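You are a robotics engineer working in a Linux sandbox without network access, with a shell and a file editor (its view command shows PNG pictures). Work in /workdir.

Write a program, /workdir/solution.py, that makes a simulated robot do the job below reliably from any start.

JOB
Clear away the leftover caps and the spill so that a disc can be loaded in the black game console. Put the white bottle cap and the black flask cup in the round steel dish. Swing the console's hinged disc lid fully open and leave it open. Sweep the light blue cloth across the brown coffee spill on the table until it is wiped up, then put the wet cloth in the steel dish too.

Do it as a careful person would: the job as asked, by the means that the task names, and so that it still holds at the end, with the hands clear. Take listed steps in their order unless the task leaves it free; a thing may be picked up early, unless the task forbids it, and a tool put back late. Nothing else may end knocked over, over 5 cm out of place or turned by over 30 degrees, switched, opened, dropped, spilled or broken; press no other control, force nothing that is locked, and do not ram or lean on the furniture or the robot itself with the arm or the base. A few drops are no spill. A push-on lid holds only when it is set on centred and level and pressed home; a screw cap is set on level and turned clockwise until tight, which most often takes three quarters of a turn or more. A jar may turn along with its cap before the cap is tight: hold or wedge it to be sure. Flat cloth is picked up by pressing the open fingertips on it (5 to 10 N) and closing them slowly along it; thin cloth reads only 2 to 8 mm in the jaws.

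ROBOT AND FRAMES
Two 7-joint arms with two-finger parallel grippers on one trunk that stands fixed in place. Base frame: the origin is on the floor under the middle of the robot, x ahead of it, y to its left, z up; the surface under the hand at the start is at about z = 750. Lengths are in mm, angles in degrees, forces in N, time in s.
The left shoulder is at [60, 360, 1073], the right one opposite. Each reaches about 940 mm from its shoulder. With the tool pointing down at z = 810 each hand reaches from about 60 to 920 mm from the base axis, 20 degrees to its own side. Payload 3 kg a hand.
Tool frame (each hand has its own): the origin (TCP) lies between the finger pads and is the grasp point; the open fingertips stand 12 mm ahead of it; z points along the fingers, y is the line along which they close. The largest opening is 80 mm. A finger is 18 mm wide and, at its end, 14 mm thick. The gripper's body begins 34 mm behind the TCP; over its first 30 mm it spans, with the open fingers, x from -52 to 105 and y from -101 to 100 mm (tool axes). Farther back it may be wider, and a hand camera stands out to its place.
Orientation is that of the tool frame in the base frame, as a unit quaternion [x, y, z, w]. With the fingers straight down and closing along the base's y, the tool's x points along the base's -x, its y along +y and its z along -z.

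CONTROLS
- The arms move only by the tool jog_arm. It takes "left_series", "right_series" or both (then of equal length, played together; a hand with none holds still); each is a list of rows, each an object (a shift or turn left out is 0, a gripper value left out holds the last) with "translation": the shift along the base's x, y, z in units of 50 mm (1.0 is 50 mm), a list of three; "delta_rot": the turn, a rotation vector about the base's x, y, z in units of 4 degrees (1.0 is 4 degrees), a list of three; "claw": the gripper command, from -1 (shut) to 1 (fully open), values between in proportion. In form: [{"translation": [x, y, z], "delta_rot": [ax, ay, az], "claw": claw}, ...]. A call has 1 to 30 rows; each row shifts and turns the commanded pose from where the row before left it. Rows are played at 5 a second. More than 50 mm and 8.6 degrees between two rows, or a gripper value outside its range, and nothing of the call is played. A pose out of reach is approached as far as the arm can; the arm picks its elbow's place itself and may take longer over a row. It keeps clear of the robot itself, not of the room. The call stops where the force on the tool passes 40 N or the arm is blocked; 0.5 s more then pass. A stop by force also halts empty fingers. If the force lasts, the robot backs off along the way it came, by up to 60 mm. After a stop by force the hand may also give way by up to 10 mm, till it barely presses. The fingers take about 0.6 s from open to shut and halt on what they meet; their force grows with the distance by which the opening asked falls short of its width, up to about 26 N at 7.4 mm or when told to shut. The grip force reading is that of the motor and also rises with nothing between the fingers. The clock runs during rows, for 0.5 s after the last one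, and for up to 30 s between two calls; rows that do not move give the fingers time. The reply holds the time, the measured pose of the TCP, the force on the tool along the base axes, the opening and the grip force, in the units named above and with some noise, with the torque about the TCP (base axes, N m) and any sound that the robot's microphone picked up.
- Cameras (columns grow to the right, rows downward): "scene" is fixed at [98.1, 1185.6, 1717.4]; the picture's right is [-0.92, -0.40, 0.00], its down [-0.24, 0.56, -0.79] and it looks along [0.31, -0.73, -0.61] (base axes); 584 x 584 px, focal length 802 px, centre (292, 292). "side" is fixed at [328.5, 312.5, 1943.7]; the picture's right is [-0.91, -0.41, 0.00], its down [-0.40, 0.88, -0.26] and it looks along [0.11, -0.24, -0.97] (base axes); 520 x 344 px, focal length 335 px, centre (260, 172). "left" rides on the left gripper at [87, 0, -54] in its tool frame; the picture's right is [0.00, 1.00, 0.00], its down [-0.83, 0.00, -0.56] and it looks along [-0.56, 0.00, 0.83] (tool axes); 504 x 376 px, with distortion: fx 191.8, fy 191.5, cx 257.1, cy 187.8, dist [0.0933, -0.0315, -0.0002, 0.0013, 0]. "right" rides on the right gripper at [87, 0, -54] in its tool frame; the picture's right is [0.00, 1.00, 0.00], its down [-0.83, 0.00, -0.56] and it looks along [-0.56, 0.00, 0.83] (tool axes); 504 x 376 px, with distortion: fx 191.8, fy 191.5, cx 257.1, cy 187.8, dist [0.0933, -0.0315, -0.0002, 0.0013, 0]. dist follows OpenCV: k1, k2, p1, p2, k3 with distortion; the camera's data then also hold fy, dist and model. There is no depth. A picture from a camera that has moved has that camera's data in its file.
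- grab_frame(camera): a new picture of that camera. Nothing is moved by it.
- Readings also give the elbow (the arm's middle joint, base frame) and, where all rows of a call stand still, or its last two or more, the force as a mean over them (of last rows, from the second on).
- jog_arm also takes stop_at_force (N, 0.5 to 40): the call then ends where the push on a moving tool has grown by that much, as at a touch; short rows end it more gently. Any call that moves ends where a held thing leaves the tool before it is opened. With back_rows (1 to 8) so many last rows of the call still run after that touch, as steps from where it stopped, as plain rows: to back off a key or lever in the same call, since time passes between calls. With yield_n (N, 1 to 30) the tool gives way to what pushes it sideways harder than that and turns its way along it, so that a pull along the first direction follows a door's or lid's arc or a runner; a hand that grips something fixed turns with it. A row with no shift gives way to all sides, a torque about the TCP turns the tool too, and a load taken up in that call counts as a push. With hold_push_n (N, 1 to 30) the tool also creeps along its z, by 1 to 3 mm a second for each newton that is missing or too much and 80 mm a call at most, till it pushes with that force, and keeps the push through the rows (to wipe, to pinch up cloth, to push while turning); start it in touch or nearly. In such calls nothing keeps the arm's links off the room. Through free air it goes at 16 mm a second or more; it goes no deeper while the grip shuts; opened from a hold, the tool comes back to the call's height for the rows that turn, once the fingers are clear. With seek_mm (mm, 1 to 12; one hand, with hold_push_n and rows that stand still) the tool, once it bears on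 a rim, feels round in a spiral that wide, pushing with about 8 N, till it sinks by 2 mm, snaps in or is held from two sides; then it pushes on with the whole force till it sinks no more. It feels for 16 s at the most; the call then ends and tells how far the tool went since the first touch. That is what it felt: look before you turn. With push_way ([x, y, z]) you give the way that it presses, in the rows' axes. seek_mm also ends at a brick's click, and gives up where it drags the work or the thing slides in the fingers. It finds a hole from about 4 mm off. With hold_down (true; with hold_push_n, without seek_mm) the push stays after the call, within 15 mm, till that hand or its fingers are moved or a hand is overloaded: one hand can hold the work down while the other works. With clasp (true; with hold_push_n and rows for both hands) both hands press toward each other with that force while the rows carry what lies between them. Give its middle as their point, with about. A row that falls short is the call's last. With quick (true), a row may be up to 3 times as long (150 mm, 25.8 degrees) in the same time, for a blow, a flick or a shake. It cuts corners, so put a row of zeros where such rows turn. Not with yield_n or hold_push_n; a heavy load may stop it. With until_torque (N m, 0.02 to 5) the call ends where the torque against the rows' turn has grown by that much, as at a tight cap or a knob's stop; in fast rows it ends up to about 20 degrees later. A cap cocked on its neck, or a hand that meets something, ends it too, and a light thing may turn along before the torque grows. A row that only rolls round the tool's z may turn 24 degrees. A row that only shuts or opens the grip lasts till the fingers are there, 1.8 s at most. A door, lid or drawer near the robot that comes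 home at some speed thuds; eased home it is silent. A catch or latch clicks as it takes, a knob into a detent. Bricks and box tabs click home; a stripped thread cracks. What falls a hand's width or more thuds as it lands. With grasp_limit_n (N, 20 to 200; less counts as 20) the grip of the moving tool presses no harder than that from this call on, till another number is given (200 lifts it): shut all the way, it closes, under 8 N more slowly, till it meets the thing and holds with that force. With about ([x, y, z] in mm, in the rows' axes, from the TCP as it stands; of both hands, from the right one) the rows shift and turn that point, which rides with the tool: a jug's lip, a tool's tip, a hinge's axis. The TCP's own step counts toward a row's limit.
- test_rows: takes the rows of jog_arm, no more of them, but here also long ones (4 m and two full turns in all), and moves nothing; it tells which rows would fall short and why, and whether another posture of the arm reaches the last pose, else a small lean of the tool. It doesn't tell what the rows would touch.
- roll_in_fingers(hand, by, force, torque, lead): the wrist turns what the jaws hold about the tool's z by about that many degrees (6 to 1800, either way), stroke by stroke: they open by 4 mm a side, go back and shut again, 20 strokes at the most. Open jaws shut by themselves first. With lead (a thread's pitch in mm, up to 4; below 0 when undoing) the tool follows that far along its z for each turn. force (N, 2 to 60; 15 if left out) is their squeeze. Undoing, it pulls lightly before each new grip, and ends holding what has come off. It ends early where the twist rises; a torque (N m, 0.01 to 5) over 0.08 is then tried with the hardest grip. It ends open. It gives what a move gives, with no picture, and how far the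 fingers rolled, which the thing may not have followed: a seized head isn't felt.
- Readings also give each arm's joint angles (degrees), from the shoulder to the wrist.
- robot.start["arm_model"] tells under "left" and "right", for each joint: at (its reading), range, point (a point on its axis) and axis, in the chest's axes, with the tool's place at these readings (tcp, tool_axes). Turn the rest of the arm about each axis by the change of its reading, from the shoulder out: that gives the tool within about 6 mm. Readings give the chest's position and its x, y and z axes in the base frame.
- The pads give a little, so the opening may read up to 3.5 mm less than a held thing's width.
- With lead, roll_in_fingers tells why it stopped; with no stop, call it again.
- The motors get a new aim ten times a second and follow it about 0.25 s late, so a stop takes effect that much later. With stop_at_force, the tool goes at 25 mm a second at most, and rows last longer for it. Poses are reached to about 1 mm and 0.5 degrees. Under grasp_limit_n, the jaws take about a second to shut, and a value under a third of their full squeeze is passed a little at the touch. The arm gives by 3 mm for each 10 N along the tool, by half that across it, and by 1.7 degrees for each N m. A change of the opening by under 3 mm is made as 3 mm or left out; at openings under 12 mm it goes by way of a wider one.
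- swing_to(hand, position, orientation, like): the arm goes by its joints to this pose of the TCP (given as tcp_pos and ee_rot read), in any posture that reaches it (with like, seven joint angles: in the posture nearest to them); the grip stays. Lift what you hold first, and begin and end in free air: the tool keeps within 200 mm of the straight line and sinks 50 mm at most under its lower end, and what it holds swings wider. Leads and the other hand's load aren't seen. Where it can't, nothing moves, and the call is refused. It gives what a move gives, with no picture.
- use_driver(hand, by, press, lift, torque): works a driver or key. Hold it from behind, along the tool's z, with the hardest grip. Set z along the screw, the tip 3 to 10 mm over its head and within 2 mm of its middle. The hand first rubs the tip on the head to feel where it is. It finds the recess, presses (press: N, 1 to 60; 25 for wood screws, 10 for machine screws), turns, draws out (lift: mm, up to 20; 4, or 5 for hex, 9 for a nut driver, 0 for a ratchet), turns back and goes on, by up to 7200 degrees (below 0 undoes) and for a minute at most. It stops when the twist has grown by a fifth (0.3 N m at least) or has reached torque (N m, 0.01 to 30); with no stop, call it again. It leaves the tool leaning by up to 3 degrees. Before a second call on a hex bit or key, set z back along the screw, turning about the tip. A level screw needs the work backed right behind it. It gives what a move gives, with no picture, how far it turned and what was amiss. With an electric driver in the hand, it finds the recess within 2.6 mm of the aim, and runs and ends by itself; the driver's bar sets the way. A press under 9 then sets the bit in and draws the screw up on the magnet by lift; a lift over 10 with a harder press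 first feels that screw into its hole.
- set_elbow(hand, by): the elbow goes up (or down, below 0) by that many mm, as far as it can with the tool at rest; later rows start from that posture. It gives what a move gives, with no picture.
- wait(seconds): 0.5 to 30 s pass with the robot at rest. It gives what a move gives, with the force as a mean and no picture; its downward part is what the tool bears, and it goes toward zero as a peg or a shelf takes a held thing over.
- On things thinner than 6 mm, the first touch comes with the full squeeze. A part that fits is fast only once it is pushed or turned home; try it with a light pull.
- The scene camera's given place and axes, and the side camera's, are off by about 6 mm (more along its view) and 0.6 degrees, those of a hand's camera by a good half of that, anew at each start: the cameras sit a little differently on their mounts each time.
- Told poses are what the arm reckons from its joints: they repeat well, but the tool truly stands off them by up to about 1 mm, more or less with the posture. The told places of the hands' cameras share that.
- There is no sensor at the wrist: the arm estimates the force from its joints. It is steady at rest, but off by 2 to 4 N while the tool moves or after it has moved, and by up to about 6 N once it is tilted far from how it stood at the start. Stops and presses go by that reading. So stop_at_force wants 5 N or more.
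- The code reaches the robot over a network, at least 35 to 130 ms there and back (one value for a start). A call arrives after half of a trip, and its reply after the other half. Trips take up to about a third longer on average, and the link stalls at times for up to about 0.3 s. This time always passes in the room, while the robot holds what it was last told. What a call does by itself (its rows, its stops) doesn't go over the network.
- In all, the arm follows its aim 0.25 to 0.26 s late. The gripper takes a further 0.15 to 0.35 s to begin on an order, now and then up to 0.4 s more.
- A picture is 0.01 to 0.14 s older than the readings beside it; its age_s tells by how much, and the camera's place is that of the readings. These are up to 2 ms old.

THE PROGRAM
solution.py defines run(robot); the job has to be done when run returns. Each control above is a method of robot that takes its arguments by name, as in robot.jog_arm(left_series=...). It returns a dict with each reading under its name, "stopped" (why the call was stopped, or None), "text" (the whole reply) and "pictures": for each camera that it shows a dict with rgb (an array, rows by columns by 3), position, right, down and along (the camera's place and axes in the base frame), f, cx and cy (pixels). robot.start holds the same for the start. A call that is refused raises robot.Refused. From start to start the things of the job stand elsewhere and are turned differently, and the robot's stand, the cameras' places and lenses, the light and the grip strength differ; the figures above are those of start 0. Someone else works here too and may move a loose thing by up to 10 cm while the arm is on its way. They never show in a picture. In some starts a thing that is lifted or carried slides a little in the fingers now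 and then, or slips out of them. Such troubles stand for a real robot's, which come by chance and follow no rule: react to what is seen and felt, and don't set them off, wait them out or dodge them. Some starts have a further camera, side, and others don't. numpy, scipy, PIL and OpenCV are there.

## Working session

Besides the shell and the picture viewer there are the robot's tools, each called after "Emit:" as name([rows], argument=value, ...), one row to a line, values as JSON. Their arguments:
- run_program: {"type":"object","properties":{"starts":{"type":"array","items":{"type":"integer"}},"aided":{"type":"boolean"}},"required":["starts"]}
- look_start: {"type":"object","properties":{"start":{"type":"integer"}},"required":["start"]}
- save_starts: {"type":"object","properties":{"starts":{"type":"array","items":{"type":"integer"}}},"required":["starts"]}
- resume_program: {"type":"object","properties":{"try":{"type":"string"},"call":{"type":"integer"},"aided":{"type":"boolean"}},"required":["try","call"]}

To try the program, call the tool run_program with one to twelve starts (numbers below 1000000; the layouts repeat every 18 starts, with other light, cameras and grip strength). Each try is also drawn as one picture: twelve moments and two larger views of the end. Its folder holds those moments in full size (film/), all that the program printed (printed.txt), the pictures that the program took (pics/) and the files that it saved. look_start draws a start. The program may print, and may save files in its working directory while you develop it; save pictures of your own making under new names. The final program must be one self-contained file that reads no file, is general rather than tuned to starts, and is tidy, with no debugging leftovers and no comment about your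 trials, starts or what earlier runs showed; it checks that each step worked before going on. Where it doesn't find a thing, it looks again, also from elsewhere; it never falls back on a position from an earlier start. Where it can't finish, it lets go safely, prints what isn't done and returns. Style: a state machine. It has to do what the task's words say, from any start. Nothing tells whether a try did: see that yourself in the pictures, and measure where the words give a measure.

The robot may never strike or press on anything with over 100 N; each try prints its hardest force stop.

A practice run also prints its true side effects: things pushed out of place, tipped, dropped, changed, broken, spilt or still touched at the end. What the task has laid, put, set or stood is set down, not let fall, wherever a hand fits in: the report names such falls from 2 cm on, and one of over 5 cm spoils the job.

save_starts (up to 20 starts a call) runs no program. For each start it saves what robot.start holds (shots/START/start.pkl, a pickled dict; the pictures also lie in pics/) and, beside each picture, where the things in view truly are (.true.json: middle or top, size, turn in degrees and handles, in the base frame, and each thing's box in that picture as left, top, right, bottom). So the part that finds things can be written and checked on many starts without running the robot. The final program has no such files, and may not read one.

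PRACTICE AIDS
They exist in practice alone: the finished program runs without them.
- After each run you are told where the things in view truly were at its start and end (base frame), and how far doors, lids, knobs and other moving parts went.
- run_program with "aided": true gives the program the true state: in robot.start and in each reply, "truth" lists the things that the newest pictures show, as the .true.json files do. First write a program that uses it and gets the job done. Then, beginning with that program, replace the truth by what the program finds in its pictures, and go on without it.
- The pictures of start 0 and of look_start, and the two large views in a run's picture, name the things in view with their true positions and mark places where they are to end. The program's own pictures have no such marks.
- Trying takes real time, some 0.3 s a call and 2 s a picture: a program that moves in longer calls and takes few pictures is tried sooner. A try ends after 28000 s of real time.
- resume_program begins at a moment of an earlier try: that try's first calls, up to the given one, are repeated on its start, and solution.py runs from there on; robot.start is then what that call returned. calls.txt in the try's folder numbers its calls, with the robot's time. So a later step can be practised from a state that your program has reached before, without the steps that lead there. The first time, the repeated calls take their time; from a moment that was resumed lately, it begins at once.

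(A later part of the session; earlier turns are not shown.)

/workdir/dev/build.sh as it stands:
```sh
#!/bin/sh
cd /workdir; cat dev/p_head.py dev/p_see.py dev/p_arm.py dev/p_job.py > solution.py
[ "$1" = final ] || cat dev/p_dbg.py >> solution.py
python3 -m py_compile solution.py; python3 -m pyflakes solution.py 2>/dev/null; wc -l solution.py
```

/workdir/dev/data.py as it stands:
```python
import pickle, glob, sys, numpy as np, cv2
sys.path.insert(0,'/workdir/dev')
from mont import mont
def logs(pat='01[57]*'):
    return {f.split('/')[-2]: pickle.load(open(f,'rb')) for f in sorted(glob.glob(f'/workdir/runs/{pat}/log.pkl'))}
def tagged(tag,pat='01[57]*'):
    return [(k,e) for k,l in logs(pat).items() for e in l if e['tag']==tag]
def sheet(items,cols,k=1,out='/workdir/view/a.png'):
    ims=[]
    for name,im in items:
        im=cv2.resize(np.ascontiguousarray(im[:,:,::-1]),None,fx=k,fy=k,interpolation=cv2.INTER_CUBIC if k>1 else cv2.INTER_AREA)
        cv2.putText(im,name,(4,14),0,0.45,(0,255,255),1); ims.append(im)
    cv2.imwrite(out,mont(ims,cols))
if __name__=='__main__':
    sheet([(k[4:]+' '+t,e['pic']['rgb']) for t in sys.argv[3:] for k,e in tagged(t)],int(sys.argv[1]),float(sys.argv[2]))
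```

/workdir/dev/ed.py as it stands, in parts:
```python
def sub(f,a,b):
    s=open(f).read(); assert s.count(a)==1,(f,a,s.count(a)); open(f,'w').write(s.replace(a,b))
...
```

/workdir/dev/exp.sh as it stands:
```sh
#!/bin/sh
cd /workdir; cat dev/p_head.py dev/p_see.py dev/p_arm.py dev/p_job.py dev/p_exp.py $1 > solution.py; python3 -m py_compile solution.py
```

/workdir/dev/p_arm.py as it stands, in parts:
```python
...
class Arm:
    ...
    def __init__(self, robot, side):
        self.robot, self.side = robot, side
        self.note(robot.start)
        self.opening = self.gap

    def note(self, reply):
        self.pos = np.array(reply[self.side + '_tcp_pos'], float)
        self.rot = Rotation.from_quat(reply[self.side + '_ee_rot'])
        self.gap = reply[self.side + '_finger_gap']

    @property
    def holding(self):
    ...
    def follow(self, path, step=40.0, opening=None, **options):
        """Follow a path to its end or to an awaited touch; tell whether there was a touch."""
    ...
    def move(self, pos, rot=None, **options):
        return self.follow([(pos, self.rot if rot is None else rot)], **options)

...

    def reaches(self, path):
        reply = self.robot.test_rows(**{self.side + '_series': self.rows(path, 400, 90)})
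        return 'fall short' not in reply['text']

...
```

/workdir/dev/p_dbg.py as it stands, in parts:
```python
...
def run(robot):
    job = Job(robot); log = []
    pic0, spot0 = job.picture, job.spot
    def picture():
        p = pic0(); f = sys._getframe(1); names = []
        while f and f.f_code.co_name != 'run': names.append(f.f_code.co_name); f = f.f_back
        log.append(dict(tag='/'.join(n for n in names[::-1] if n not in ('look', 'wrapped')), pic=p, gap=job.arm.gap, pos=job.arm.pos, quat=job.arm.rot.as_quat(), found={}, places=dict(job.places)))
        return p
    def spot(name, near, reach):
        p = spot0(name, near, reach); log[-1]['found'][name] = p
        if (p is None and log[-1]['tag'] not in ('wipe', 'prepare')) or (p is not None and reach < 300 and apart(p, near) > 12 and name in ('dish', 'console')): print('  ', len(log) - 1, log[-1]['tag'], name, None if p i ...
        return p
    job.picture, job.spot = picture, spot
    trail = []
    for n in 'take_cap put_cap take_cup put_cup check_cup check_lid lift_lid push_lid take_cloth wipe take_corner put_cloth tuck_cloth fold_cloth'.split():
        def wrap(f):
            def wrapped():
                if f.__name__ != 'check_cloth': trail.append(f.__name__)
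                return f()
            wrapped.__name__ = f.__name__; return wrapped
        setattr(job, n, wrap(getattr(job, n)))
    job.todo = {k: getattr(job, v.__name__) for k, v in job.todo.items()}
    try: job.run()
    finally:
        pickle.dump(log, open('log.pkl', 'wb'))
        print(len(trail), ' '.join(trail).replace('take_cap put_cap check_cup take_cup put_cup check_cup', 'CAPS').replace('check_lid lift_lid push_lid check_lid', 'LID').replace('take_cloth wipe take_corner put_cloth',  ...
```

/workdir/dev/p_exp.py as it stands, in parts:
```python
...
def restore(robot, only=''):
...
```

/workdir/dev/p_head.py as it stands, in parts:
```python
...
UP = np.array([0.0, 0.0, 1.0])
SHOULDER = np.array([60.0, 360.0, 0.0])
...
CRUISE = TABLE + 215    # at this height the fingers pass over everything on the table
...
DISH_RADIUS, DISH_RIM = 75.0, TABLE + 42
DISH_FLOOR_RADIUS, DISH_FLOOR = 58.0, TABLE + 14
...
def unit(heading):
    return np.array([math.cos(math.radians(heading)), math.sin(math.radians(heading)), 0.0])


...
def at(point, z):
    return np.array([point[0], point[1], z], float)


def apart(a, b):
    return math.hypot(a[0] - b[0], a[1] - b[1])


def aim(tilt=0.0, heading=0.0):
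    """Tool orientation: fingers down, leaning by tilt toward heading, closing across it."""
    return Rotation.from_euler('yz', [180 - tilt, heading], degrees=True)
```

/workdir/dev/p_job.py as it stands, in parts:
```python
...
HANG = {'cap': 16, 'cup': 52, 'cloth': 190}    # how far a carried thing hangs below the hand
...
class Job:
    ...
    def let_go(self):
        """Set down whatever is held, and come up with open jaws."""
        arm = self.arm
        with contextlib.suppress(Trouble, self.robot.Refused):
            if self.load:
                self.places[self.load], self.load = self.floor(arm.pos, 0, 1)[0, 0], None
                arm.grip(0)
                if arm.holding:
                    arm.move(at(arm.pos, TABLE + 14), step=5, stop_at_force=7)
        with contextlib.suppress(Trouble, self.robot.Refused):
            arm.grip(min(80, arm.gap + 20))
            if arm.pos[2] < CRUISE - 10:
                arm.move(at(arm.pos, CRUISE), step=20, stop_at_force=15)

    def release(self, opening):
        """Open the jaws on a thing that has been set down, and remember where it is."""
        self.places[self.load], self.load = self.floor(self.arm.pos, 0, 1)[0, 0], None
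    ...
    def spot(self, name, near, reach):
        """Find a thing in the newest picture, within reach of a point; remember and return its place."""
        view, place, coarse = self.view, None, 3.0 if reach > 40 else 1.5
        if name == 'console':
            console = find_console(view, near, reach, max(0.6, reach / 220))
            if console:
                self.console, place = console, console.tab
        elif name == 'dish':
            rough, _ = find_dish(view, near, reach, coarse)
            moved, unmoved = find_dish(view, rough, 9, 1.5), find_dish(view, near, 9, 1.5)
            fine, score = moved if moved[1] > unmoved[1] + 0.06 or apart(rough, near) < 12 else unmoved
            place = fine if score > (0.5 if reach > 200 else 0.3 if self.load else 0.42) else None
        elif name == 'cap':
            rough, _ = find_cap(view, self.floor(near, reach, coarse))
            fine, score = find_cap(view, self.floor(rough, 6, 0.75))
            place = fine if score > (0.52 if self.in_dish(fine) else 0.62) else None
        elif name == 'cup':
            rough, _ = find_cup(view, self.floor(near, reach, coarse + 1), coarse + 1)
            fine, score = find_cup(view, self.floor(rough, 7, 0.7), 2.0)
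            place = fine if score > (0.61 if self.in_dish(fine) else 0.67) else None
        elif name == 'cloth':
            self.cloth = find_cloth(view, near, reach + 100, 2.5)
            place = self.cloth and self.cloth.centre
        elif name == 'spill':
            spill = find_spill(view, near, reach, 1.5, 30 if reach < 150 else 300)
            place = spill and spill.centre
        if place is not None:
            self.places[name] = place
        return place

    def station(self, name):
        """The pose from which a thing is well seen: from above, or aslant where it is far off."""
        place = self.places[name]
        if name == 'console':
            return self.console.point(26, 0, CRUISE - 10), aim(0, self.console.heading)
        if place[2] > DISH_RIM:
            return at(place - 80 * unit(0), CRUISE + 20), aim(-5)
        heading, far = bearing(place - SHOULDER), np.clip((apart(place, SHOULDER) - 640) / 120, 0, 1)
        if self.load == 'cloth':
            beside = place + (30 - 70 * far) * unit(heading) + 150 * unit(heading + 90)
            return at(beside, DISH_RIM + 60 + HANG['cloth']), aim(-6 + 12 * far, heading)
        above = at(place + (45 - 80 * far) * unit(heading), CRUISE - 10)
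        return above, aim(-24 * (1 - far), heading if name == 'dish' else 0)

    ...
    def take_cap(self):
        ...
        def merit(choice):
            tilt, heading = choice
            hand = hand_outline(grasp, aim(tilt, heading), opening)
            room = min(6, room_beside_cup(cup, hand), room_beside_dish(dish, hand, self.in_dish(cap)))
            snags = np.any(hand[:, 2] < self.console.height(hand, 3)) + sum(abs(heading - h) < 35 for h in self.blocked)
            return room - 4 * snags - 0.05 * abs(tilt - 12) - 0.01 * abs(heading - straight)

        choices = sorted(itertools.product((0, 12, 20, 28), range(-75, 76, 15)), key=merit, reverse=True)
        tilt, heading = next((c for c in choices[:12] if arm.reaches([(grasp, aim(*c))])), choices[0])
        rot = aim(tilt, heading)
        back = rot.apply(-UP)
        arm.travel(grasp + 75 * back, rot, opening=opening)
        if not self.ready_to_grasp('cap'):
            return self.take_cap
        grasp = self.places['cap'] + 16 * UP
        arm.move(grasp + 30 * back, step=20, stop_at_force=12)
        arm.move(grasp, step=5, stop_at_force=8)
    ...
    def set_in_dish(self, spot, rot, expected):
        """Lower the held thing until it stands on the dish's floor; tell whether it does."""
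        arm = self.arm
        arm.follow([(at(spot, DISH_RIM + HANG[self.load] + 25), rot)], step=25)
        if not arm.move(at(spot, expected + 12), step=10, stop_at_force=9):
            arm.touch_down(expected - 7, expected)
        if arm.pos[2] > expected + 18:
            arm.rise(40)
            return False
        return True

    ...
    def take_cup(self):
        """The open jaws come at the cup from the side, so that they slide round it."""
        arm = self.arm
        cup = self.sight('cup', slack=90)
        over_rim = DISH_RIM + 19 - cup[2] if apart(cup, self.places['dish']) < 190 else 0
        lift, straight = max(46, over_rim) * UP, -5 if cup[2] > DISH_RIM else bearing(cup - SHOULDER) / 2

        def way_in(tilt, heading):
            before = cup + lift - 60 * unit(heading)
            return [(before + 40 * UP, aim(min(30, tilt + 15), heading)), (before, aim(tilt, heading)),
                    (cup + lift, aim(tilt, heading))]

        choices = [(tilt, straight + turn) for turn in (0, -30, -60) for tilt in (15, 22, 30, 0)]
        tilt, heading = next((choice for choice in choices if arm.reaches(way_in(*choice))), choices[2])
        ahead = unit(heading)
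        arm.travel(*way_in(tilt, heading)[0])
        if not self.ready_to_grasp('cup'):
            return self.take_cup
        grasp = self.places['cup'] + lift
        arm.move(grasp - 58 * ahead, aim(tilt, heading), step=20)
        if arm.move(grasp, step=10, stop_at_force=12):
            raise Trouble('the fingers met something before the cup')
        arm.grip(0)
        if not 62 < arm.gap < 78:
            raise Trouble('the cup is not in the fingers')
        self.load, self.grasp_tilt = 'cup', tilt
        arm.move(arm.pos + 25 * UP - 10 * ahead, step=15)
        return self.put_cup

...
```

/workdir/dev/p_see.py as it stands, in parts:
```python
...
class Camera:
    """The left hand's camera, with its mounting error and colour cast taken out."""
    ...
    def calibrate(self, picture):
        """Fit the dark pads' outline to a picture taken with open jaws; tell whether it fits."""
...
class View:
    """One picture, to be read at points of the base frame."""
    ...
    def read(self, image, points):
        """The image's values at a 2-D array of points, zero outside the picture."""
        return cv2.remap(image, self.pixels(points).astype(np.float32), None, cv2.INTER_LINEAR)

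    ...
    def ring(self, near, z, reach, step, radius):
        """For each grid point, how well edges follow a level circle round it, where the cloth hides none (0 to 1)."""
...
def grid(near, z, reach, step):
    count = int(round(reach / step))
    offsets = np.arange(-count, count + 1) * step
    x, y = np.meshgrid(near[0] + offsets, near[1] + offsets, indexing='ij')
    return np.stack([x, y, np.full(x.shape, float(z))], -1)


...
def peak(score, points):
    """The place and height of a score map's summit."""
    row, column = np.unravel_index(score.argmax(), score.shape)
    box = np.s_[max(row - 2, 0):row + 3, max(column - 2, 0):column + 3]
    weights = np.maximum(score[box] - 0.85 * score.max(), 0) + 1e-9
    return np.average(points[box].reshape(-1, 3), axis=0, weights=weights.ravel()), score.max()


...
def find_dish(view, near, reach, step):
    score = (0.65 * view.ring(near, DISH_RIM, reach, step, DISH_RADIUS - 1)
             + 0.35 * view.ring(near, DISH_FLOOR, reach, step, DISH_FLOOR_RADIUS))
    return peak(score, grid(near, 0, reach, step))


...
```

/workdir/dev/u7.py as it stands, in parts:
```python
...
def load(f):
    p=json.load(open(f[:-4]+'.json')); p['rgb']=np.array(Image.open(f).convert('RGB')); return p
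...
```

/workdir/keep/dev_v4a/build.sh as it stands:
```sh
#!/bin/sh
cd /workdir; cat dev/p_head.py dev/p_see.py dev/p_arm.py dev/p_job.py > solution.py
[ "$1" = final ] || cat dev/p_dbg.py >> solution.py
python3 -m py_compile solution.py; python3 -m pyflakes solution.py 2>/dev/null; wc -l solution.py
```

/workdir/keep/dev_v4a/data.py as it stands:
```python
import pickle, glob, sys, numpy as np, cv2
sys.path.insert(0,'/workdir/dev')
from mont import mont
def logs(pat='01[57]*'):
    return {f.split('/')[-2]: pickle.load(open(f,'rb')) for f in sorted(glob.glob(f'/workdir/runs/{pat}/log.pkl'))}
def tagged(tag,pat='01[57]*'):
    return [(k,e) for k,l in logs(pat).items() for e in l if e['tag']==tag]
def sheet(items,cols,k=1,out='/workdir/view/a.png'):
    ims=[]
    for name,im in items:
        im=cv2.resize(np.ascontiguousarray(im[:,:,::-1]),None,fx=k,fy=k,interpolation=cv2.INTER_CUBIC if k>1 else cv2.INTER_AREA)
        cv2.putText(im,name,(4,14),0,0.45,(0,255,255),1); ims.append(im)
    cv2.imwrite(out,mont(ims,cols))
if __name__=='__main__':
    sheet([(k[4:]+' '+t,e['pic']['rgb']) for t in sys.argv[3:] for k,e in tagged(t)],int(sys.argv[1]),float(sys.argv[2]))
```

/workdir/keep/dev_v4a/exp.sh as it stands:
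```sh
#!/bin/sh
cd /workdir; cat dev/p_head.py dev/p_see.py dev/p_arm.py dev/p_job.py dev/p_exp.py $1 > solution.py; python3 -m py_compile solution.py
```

```bash
cd /workdir; cat dev/ed.py; cat > /tmp/ed1.py <<'EOF'
exec(open('/workdir/dev/ed.py').read())
sub(H, '''    return Rotation.from_euler('yz', [180 - tilt, heading], degrees=True)
''', '''    return Rotation.from_euler('yz', [180 - tilt, heading], degrees=True)


def lean_at(point):
    """The tilt that suits the arm: none near the shoulder, outward far from it."""
    return float(np.interp(apart(point, SHOULDER), (500, 660), (0, 15)))
''')
sub(A, '''        self.opening = self.gap

''', '''        self.opening, self.first_joints = self.gap, self.joints

''')
sub(A, '''        self.gap = reply[self.side + '_finger_gap']
''', '''        self.gap = reply[self.side + '_finger_gap']
        self.joints = list(reply[self.side + '_joint angles'])
''')
sub(A, '''    def reaches(self, path):''', '''    def untwist(self):
        """Folded tightly, the arm can twist round its shoulder till it has no play; swing it out of that."""
        if abs(self.joints[2]) > 100:
            self.note(self.robot.swing_to(hand=self.side, position=at(self.pos, CRUISE + 50).tolist(),
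                                          orientation=aim(-20).as_quat().tolist(), like=self.first_joints))

    def reaches(self, path):''')
sub(J, '''                arm.move(at(arm.pos, CRUISE), step=20, stop_at_force=15)
''', '''                arm.move(at(arm.pos, CRUISE), step=20, stop_at_force=15)
        with contextlib.suppress(self.robot.Refused):
            arm.untwist()
''')
sub(J, '''0.05 * abs(tilt - 12)''', '''0.05 * abs(tilt - 0.8 * lean_at(cap))''')
sub(J, '''
        def way_in(tilt, heading):
            before = cup + lift - 60 * unit(heading)
            return [(before + 40 * UP, aim(min(30, tilt + 15), heading)), (before, aim(tilt, heading)),''', '''        lean = lean_at(cup)

        def way_in(tilt, heading):
            before = cup + lift - 60 * unit(heading)
            return [(before + 40 * UP, aim(min(30, tilt + lean), heading)), (before, aim(tilt, heading)),''')
sub(J, '''for tilt in (15, 22, 30, 0)]''', '''for tilt in (lean, lean + 7, lean + 15, 0)]''')
sub(J, '''choices[2])''', '''choices[0])''')
EOF
python3 /tmp/ed1.py; cat > dev/e10.py <<'EOF'
def run(robot):
    job = restore(robot, '058_start128'); arm = job.arm
    arm.first_joints = [-11.7, -17.8, -1.8, 121.2, -0.6, 76.6, -13.3]
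    print(np.round(arm.joints), arm.pos)
    s0 = robot.swing_to
    def swing(**k):
        try: r = s0(**k)
        except Exception as e: print('refused', e); raise
        print('swing', r['text'][:300].replace('\n', '|')); return r
    robot.swing_to = swing
    job.let_go(); print(np.round(arm.joints), arm.pos)
    job.places['cup'] = np.array([538., 215., 750.])
    state = job.take_cup
    for _ in range(6):
        try:
            state = state(); print(state.__name__, np.round(arm.joints), arm.pos)
        except Trouble as t:
            print(t); job.let_go(); state = job.check_cup
        if state == job.take_cap: break
EOF
dev/exp.sh dev/e10.py; tail -5 runs/060_start128/calls.txt; python3 - <<'EOF'
import json,glob,math
r=[]
for f in sorted(glob.glob('/workdir/shots/*/pics/*scene*.true.json'))[:40]:
    t=json.load(open(f)); t=t if isinstance(t,list) else t.get('things',t)
    for o in t:
        if isinstance(o,dict) and o.get('name') in('flask cup',):
            m=o.get('middle') or o.get('top'); r.append(round(math.hypot(m[0]-60,m[1]-360)))
print(sorted(r))
EOF
```

```text
def sub(f,a,b):
    s=open(f).read(); assert s.count(a)==1,(f,a,s.count(a)); open(f,'w').write(s.replace(a,b))
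def cut(f,a,b,new):
    s=open(f).read(); i=s.index(a); j=s.index(b,i); open(f,'w').write(s[:i]+new+s[j:])
J,S,A,H=('/workdir/dev/p_%s.py'%n for n in ('job','see','arm','head'))
58 80.7 s jog_arm
59 80.8 s grab_frame
60 82.1 s jog_arm
61 83.2 s jog_arm
62 84.0 s jog_armTraceback (most recent call last):
  File "<stdin>", line 7, in <module>
TypeError: 'NoneType' object is not subscriptable
```

Emit:
resume_program(try="060_start128", call=62)

```text
start 128: the program ran to its end; ended at 139 s after 41 calls; force stops 0; side effects: flask/cap is still touched; picture: runs/061_start128/film.png
truly, at the start (base frame, mm): bottle cap middle [750.0, 220.0, 819.0], turned -90.0 degrees; steel parts dish middle [310.0, 0.0, 771.0], turned -21.0 degrees; flask cup middle [820.0, 270.0, 844.0], turned -90.0 degrees; disc lid middle [796.0, 253.0, 809.0], turned to -0.0 degrees (shut 0.0, open 100.0); microfibre cloth middle [350.0, 478.0, 753.0], its own corners [[254.0, 561.0, 754.0], [266.0, 383.0, 753.0], [445.0, 395.0, 755.0], [434.0, 574.0, 753.0]], 100% lying open; console power plug middle [657.0, 102.0, 779.0], turned -90.0 degrees; alcohol bottle middle [495.0, -180.0, 846.0], turned -122.0 degrees; hook pick middle [545.0, -5.0, 758.0], turned 1.0 degrees; console power button middle [722.0, 116.0, 807.0], slid to -0.0 (shut 0.0, open 2.0); cotton bud middle [520.0, 42.0, 752.0], turned 17.0 degrees; torch button middle [495.0, 170.0, 770.0], slid to -0.0 (shut 0.0, open 2.0); wooden toothpick middle [515.0, -52.0, 751.0], turned 13.0 degrees; small glass dish middle [575.0, -95.0, 767.0], turned -90.0 degrees; console power cord middle [692.0, 46.0, 763.0]; pocket torch middle [495.0, 185.0, 760.0], turned -90.0 degrees; power strip switch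 middle [772.0, -25.0, 783.0], turned to 12.0 degrees (shut -12.0, open 12.0)
truly, at the end (base frame, mm): bottle cap middle [352.0, -4.0, 773.0], turned -73.0 degrees; steel parts dish middle [310.0, -1.0, 771.0], turned -22.0 degrees; flask cup middle [293.0, 5.0, 822.0], turned 155.0 degrees; disc lid middle [796.0, 253.0, 809.0], turned to -0.0 degrees (shut 0.0, open 100.0); microfibre cloth middle [350.0, 478.0, 753.0], its own corners [[254.0, 561.0, 754.0], [266.0, 383.0, 753.0], [445.0, 395.0, 755.0], [434.0, 574.0, 753.0]], 100% lying open; hook pick middle [545.0, -5.0, 758.0], turned 1.0 degrees; cotton bud middle [520.0, 42.0, 752.0], turned 17.0 degrees; torch button middle [489.0, 170.0, 770.0], slid to -0.0 (shut 0.0, open 2.0); alcohol bottle middle [495.0, -180.0, 846.0], turned -122.0 degrees; pocket torch middle [489.0, 184.0, 760.0], turned -87.0 degrees; small glass dish middle [575.0, -95.0, 767.0], turned -90.0 degrees; flowered mug middle [559.0, -570.0, 802.0], turned -131.0 degrees; console power plug middle [657.0, 102.0, 779.0], turned -90.0 degrees; console power cord middle [692.0, 46.0, 763.0]; console video plug middle [575.0, 305.0, 755.0], turned -133.0 degrees; console power button middle [722.0, 116.0, 807.0], slid to -0.0 (shut 0.0, open 2.0)
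truly, parts that move: disc lid turns from 0 (shut) to 100 (open) degrees: -0 at the start, -0 to -0 on the way, -0 at the end; console power button slides from 0 (shut) to 2 (open) mm: -0 at the start, -0 to -0 on the way, -0 at the end; torch button slides from 0 (shut) to 2 (open) mm: -0 at the start, -0 to -0 on the way, -0 at the end; power strip switch turns from -12 (shut) to 12 (open) degrees: 12 at the start, 12 to 12 on the way, 12 at the end
restored 058_start128 13 take_cup/ready_to_grasp/still_there 43.39
[-152.  -21.  163.  150.  -40.   -7.   45.] [492.1 220.9 794.8]
swing clock: 90.8|left_tcp_pos: [491.5, 221.1, 1014.8]|left_ee_rot: [-0.001, 0.985, -0.001, -0.172]|left_force: [-1.2, -0.7, -1.6]|left_moment: [0.1, -0.18, 0.0]|left_finger_gap: 80.0|left_gripper_force: 0.1|left_joint angles: [-17.2, -1.6, 32.7, 126.3, 6.4, 74.3, 12.7]|left_elbow: [130.9, 335.0, 1391.1]|
[-17.  -2.  33. 126.   6.  74.  13.] [ 491.5  221.1 1014.8]
take_cup [-16.  12.  26. 148. -17.  19.  19.] [502.7 260.  836.1]
put_cup [-17.  23.  26. 134. -24.  25.  23.] [563.3 254.6 820.5]
put_cup [-14.  -4.  71. 156.   9.  24.  -6.] [291.6  22.9 875.7]
check_cup [-12.  -7.  71. 155.  15.  27. -11.] [291.3  23.4 883.2]
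take_cup [ -4.  22.  64. 120. -18.  76.  15.] [331.6 -35.4 954.7]
put_cup [-62. -18. 124. 149.  36.  25.   2.] [299.5   1.5 835.5]
```

View /workdir/runs/061_start128/film.png

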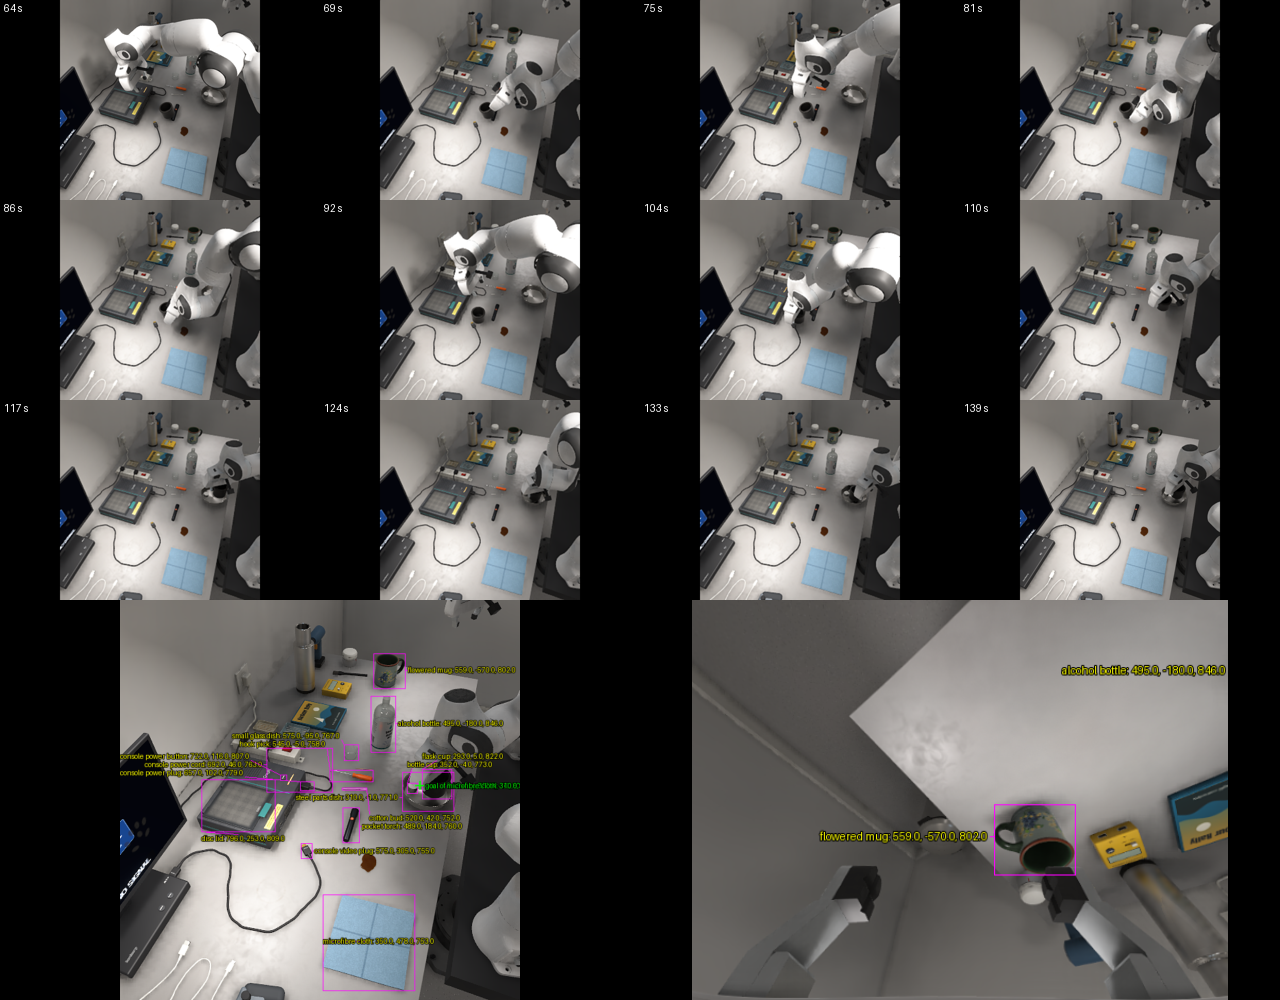

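```bash
cd /workdir; ls runs/061_start128/pics; cat dev/sh.py; sed -n 60,110p runs/061_start128/calls.txt | tr '\n' ';'
```

```text
085_left.json
085_left.png
088_left.json
088_left.png
091_left.json
091_left.png
094_left.json
094_left.png
103_left.json
103_left.png
109_left.json
109_left.png
117_left.json
117_left.png
119_left.json
119_left.png
123_left.json
123_left.png
import sys; sys.path.insert(0,'/workdir/dev')
from data import *
from PIL import Image
items=[]
for a in sys.argv[1:]:
    r,idx=a.split(':'); fs=sorted(glob.glob(f'/workdir/runs/{r}*/pics/*left.png'))
    items+=[(r+' '+fs[int(i)].split('/')[-1][:3],np.array(Image.open(fs[int(i)]).convert('RGB'))) for i in idx.split(',')]
sheet(items,3,1)
60 82.1 s jog_arm;61 83.2 s jog_arm;62 84.0 s jog_arm;63 85.2 s jog_arm;64 85.9 s jog_arm;65 90.8 s swing_to;66 92.2 s jog_arm;67 92.2 s grab_frame;68 92.4 s test_rows;69 94.9 s jog_arm;70 95.0 s grab_frame;71 97.5 s jog_arm;72 97.5 s grab_frame;73 97.7 s test_rows;74 100.2 s jog_arm;75 100.2 s grab_frame;76 101.4 s jog_arm;77 104.3 s jog_arm;78 106.0 s jog_arm;79 106.9 s jog_arm;80 110.0 s jog_arm;81 112.0 s jog_arm;82 112.0 s grab_frame;83 113.3 s jog_arm;84 115.6 s jog_arm;85 116.7 s jog_arm;86 118.0 s jog_arm;87 118.1 s grab_frame;88 119.3 s jog_arm;89 121.7 s jog_arm;90 122.7 s jog_arm;91 123.9 s jog_arm;92 125.3 s jog_arm;93 127.5 s jog_arm;94 127.5 s grab_frame;95 129.8 s jog_arm;96 129.8 s grab_frame;97 130.0 s test_rows;98 132.6 s jog_arm;99 132.6 s grab_frame;100 133.9 s jog_arm;101 136.8 s jog_arm;102 138.4 s jog_arm;103 139.4 s jog_arm;
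```

```bash
cd /workdir; python3 dev/sh.py 061:0,1,3,4,5,6,7,8
```

```text
(no output)
```

View /workdir/view/a.png

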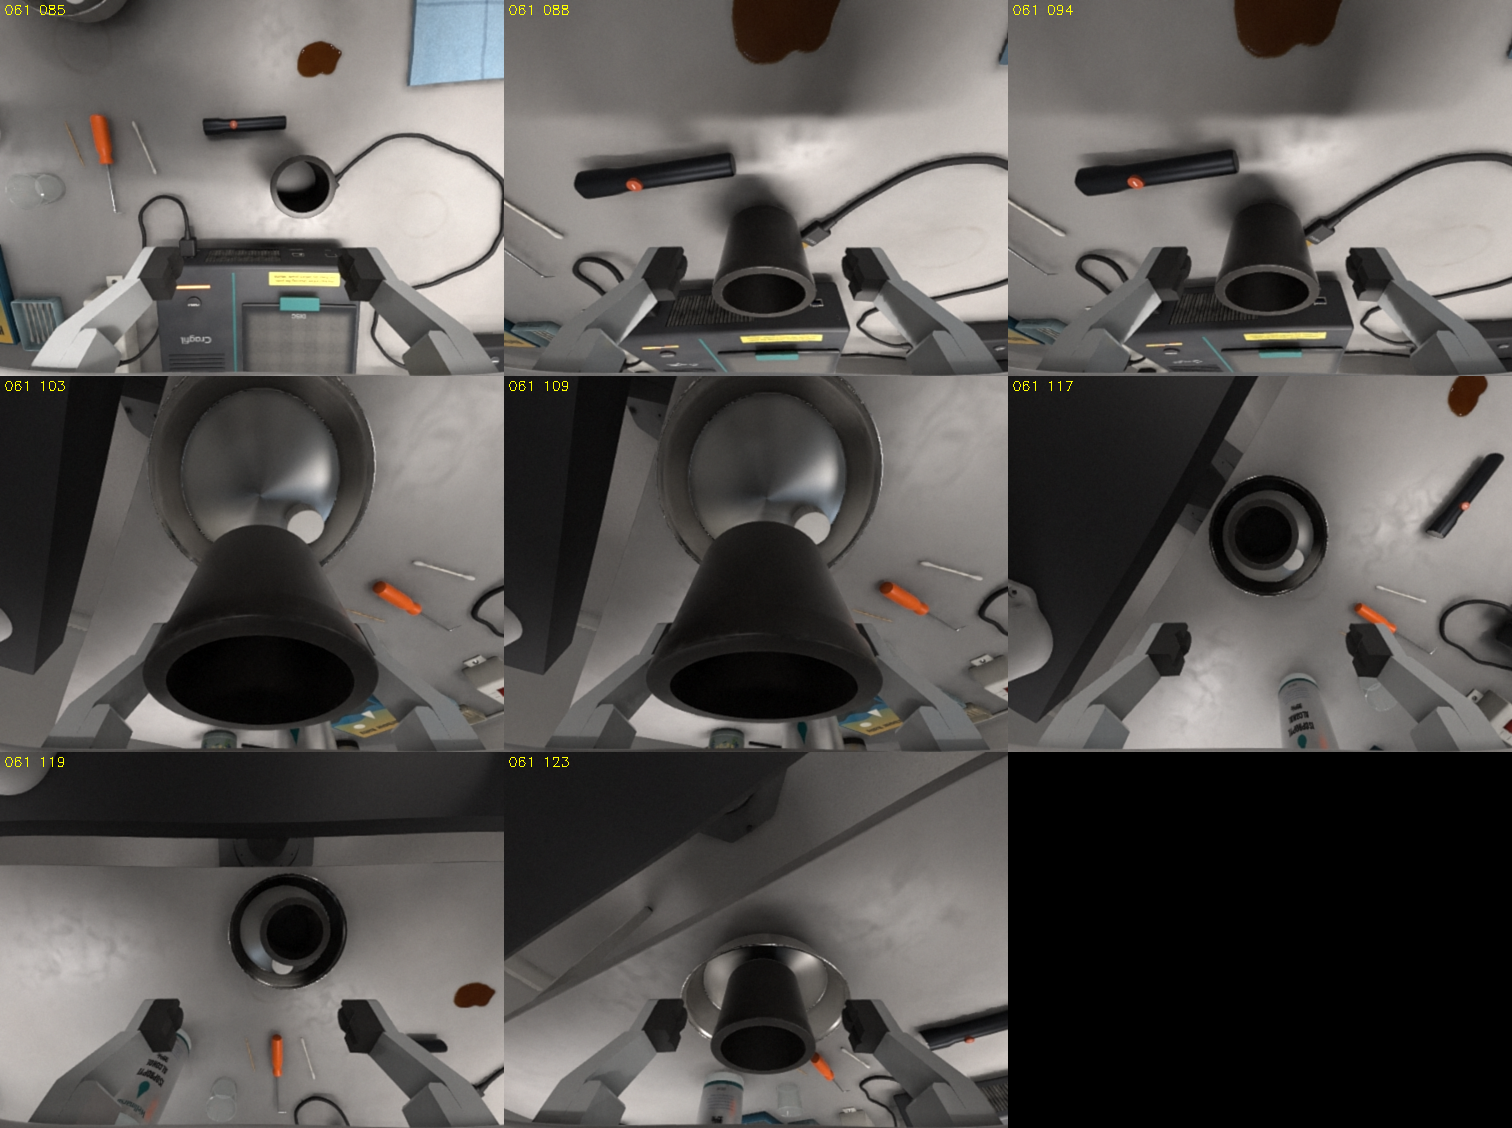

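```bash
cd /workdir; cat dev/t1.py | head -30; cat > dev/t20.py <<'EOF'
exec(open('/workdir/dev/t1.py').read())
items=[];sc=[]
for pat in ('0[2-4]*','058*'):
  for k,l in logs(pat).items():
    if not l or l[0]['tag']!='prepare': continue
    cam=Camera(); cam.calibrate(l[0]['pic'])
    for i,e in enumerate(l):
        if e['tag'].startswith('put_cup/carry'):
            v=View(e['pic'],cam,e['gap']); d=e['places']['dish']
            p,s=find_dish(v,d,9,1.5); sc.append((round(s,2),k[-3:],i,e['tag'][-6:],round(apart(p,d))))
            if s<0.4: items.append((f'{k[-3:]} {i} {s:.2f}',e['pic']['rgb']))
print(sorted(sc)); sheet(items[:6],3,1)
EOF
dev/build.sh; python3 dev/t20.py
```

```text
import sys,time; sys.path.insert(0,'/workdir/dev')
from data import *
exec(open('/workdir/dev/p_head.py').read()+open('/workdir/dev/p_see.py').read())
np.set_printoptions(precision=1,suppress=True,linewidth=200)
def cams():
    for k,l in logs().items():
        E={e['tag']:e for e in l}; cam=Camera(); ok=cam.calibrate(E['survey']['pic']); yield k,E,cam,ok
def V(E,t,cam): return View(E[t]['pic'],cam,E[t]['gap'])
def tr(E,t,n): return np.array(E[t]['truth'][n]['centre'],float)
def con(E): return Console(np.array(E['survey']['truth']['disc lid']['handles'][0])+[4.,0,2],0)
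def floors(E,near,reach,step,dish=None):
    p=grid(near,TABLE,reach,step); c=con(E); p[c.covers(p),2]=CONSOLE_TOP; p[c.covers(p,LID_OUTLINE),2]=LID_TOP
    D=tr(E,'survey','steel parts dish'); p[np.hypot(p[...,0]-D[0],p[...,1]-D[1])<62,2]=DISH_FLOOR
    return p
1023 solution.py
[(np.float32(0.25), '121', 14, '/sight', 1), (np.float32(0.26), '121', 18, '/sight', 6), (np.float32(0.26), '121', 20, '/sight', 4), (np.float32(0.27), '121', 16, '/sight', 5), (np.float32(0.29), '121', 13, '_there', 6), (np.float32(0.3), '121', 24, '_there', 5), (np.float32(0.31), '115', 9, '_there', 5), (np.float32(0.31), '126', 9, '_there', 3), (np.float32(0.33), '114', 9, '_there', 5), (np.float32(0.33), '124', 10, '_there', 6), (np.float32(0.34), '111', 9, '_there', 2), (np.float32(0.34), '113', 9, '_there', 2), (np.float32(0.34), '122', 12, '_there', 5), (np.float32(0.34), '128', 16, '_there', 3), (np.float32(0.35), '110', 9, '_there', 5), (np.float32(0.36), '112', 10, '_there', 3), (np.float32(0.36), '120', 9, '_there', 4), (np.float32(0.36), '125', 11, '_there', 4), (np.float32(0.37), '130', 10, '_there', 4), (np.float32(0.39), '116', 9, '_there', 3), (np.float32(0.39), '123', 9, '_there', 4), (np.float32(0.4), '118', 9, '_there', 5), (np.float32(0.4), '119', 13, '_there', 4), (np.float32(0.44), '127', 19, '_there', 4), (np.float32(0.53), '121', 17, 'search', 1), (np.float32(0.53), '121', 19, 'search', 0), (np.float32(0.55), '121', 15, 'search', 4)]
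```

View /workdir/view/a.png

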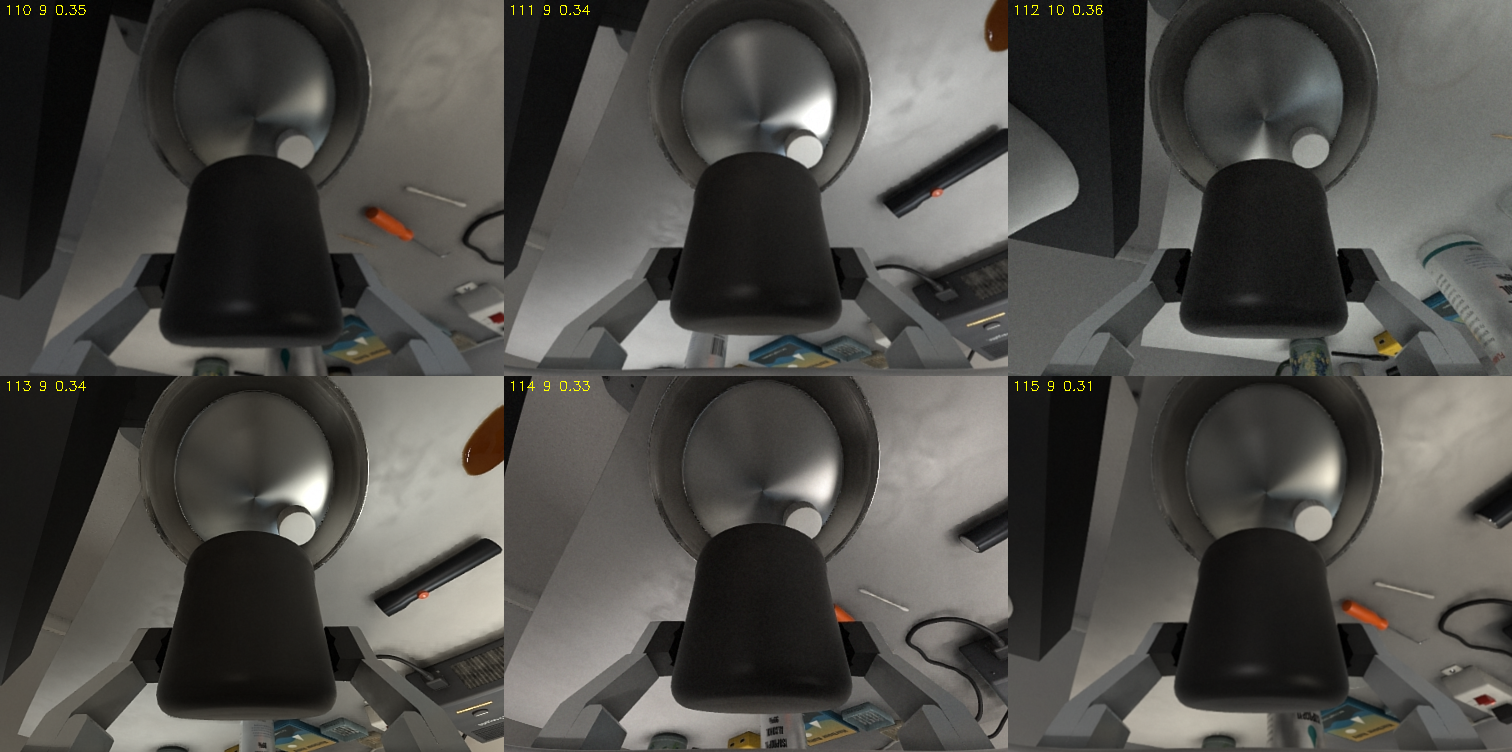

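```bash
cd /workdir; cat > dev/t20.py <<'EOF'
exec(open('/workdir/dev/t1.py').read())
sc=[]
for pat in ('0[2-4]*','058*'):
  for k,l in logs(pat).items():
    if not l or l[0]['tag']!='prepare': continue
    cam=Camera(); cam.calibrate(l[0]['pic'])
    for i,e in enumerate(l):
        if e['tag'].startswith('put_cup/carry') or (e['tag'].startswith('put_cap/carry') and k[:3]=='058'):
            v=View(e['pic'],cam,e['gap']); d=e['places']['dish']
            g=grid(d,0,120,1.5); s=0.65*v.ring(d,DISH_RIM,120,1.5,DISH_RADIUS-1)+0.35*v.ring(d,DISH_FLOOR,120,1.5,DISH_FLOOR_RADIUS)
            r=np.linalg.norm((g-d)[...,:2],axis=2); p,_=peak(s*(r<12),g)
            first=l[1]['found'].get('dish')
            print(k[-3:],i,e['tag'][4:7],e['tag'][-6:],'%.2f false %.2f'%(s[r<12].max(),s[r>20].max()),(p-d)[:2])
EOF
python3 dev/t20.py
```

```text
110 9 cup _there 0.35 false 0.22 [-3.9  3.6]
111 9 cup _there 0.34 false 0.19 [-1.   1.5]
112 10 cup _there 0.36 false 0.23 [-0.9  3.2]
113 9 cup _there 0.34 false 0.22 [-1.4  1.4]
114 9 cup _there 0.33 false 0.21 [-3.8  2.5]
115 9 cup _there 0.31 false 0.21 [-3.3  3.6]
116 9 cup _there 0.39 false 0.22 [-2.   2.6]
118 9 cup _there 0.40 false 0.19 [-4.   2.1]
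119 13 cup _there 0.40 false 0.18 [-2.4  2.8]
120 9 cup _there 0.36 false 0.23 [-3.3  2.8]
130 10 cup _there 0.37 false 0.21 [-3.2  2.3]
121 5 cap _there 0.50 false 0.22 [ 1.3 -0.2]
121 13 cup _there 0.29 false 0.21 [-3.3  4.5]
121 14 cup /sight 0.25 false 0.22 [-0.9 -1.1]
121 15 cup search 0.55 false 0.31 [-4.4  0.6]
121 16 cup /sight 0.27 false 0.23 [ 4.6 -1.2]
121 17 cup search 0.53 false 0.37 [0.1 0.7]
121 18 cup /sight 0.26 false 0.23 [ 5.2 -1.9]
121 19 cup search 0.53 false 0.38 [ 0.4 -0. ]
121 20 cup /sight 0.26 false 0.23 [3.7 0.8]
121 24 cup _there 0.30 false 0.20 [-2.9  4.3]
122 8 cap _there 0.52 false 0.20 [ 1.7 -1.7]
122 12 cup _there 0.34 false 0.22 [-2.1  4.3]
123 5 cap _there 0.60 false 0.24 [ 0.1 -1. ]
123 9 cup _there 0.39 false 0.21 [-3.  2.]
124 6 cap _there 0.51 false 0.20 [ 2.3 -0.3]
124 10 cup _there 0.33 false 0.22 [-4.5  3.4]
125 7 cap _there 0.48 false 0.18 [3.5 1.5]
125 11 cup _there 0.36 false 0.18 [-2.9  2.9]
126 5 cap _there 0.50 false 0.21 [ 2.5 -1.3]
126 9 cup _there 0.31 false 0.22 [-0.7  3.1]
127 8 cap _there 0.54 false 0.22 [ 2.4 -0.7]
127 19 cup _there 0.44 false 0.24 [-1.7  4. ]
128 5 cap _there 0.53 false 0.20 [ 2.8 -1.9]
128 16 cup _there 0.34 false 0.24 [-3.2  0.4]
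```

```bash
cd /workdir; cat > /tmp/ed2.py <<'EOF'
exec(open('/workdir/dev/ed.py').read())
sub(J, "0.3 if self.load else 0.42", "0.26 if self.load else 0.42")
sub(J, "        if self.load == 'cloth':\n", "        if self.load:\n")
sub(J, '"""The pose from which a thing is well seen: from above, or aslant where it is far off."""', '"""The pose from which a thing is well seen: from above, aslant if it is far off, past what the hand holds."""')
sub(J, '''        arm.follow([(at(spot, DISH_RIM + HANG[self.load] + 25), rot)], step=25)
''', '''        hover = DISH_RIM + HANG[self.load] + 25
        detour = [(at(spot, arm.pos[2]), rot)] if apart(arm.pos, spot) > 100 else []
        arm.follow(detour + [(at(spot, hover), rot)], step=25)
''')
D='/workdir/dev/p_dbg.py'
sub(D, "    trail = []\n", '''    trail = []; twist = {}; note0 = job.arm.note
    def note(r):
        note0(r); k = trail[-1] if trail else 'prep'; q = job.arm.joints
        if abs(q[2]) > twist.get(k, (55, 0))[0]: twist[k] = (round(abs(q[2])), round(q[3]))
    job.arm.note = note
''')
sub(D, "'pics', len(log))", "'pics', len(log), 'twist', twist)")
EOF
python3 /tmp/ed2.py; dev/build.sh
```

```text
1029 solution.py
```

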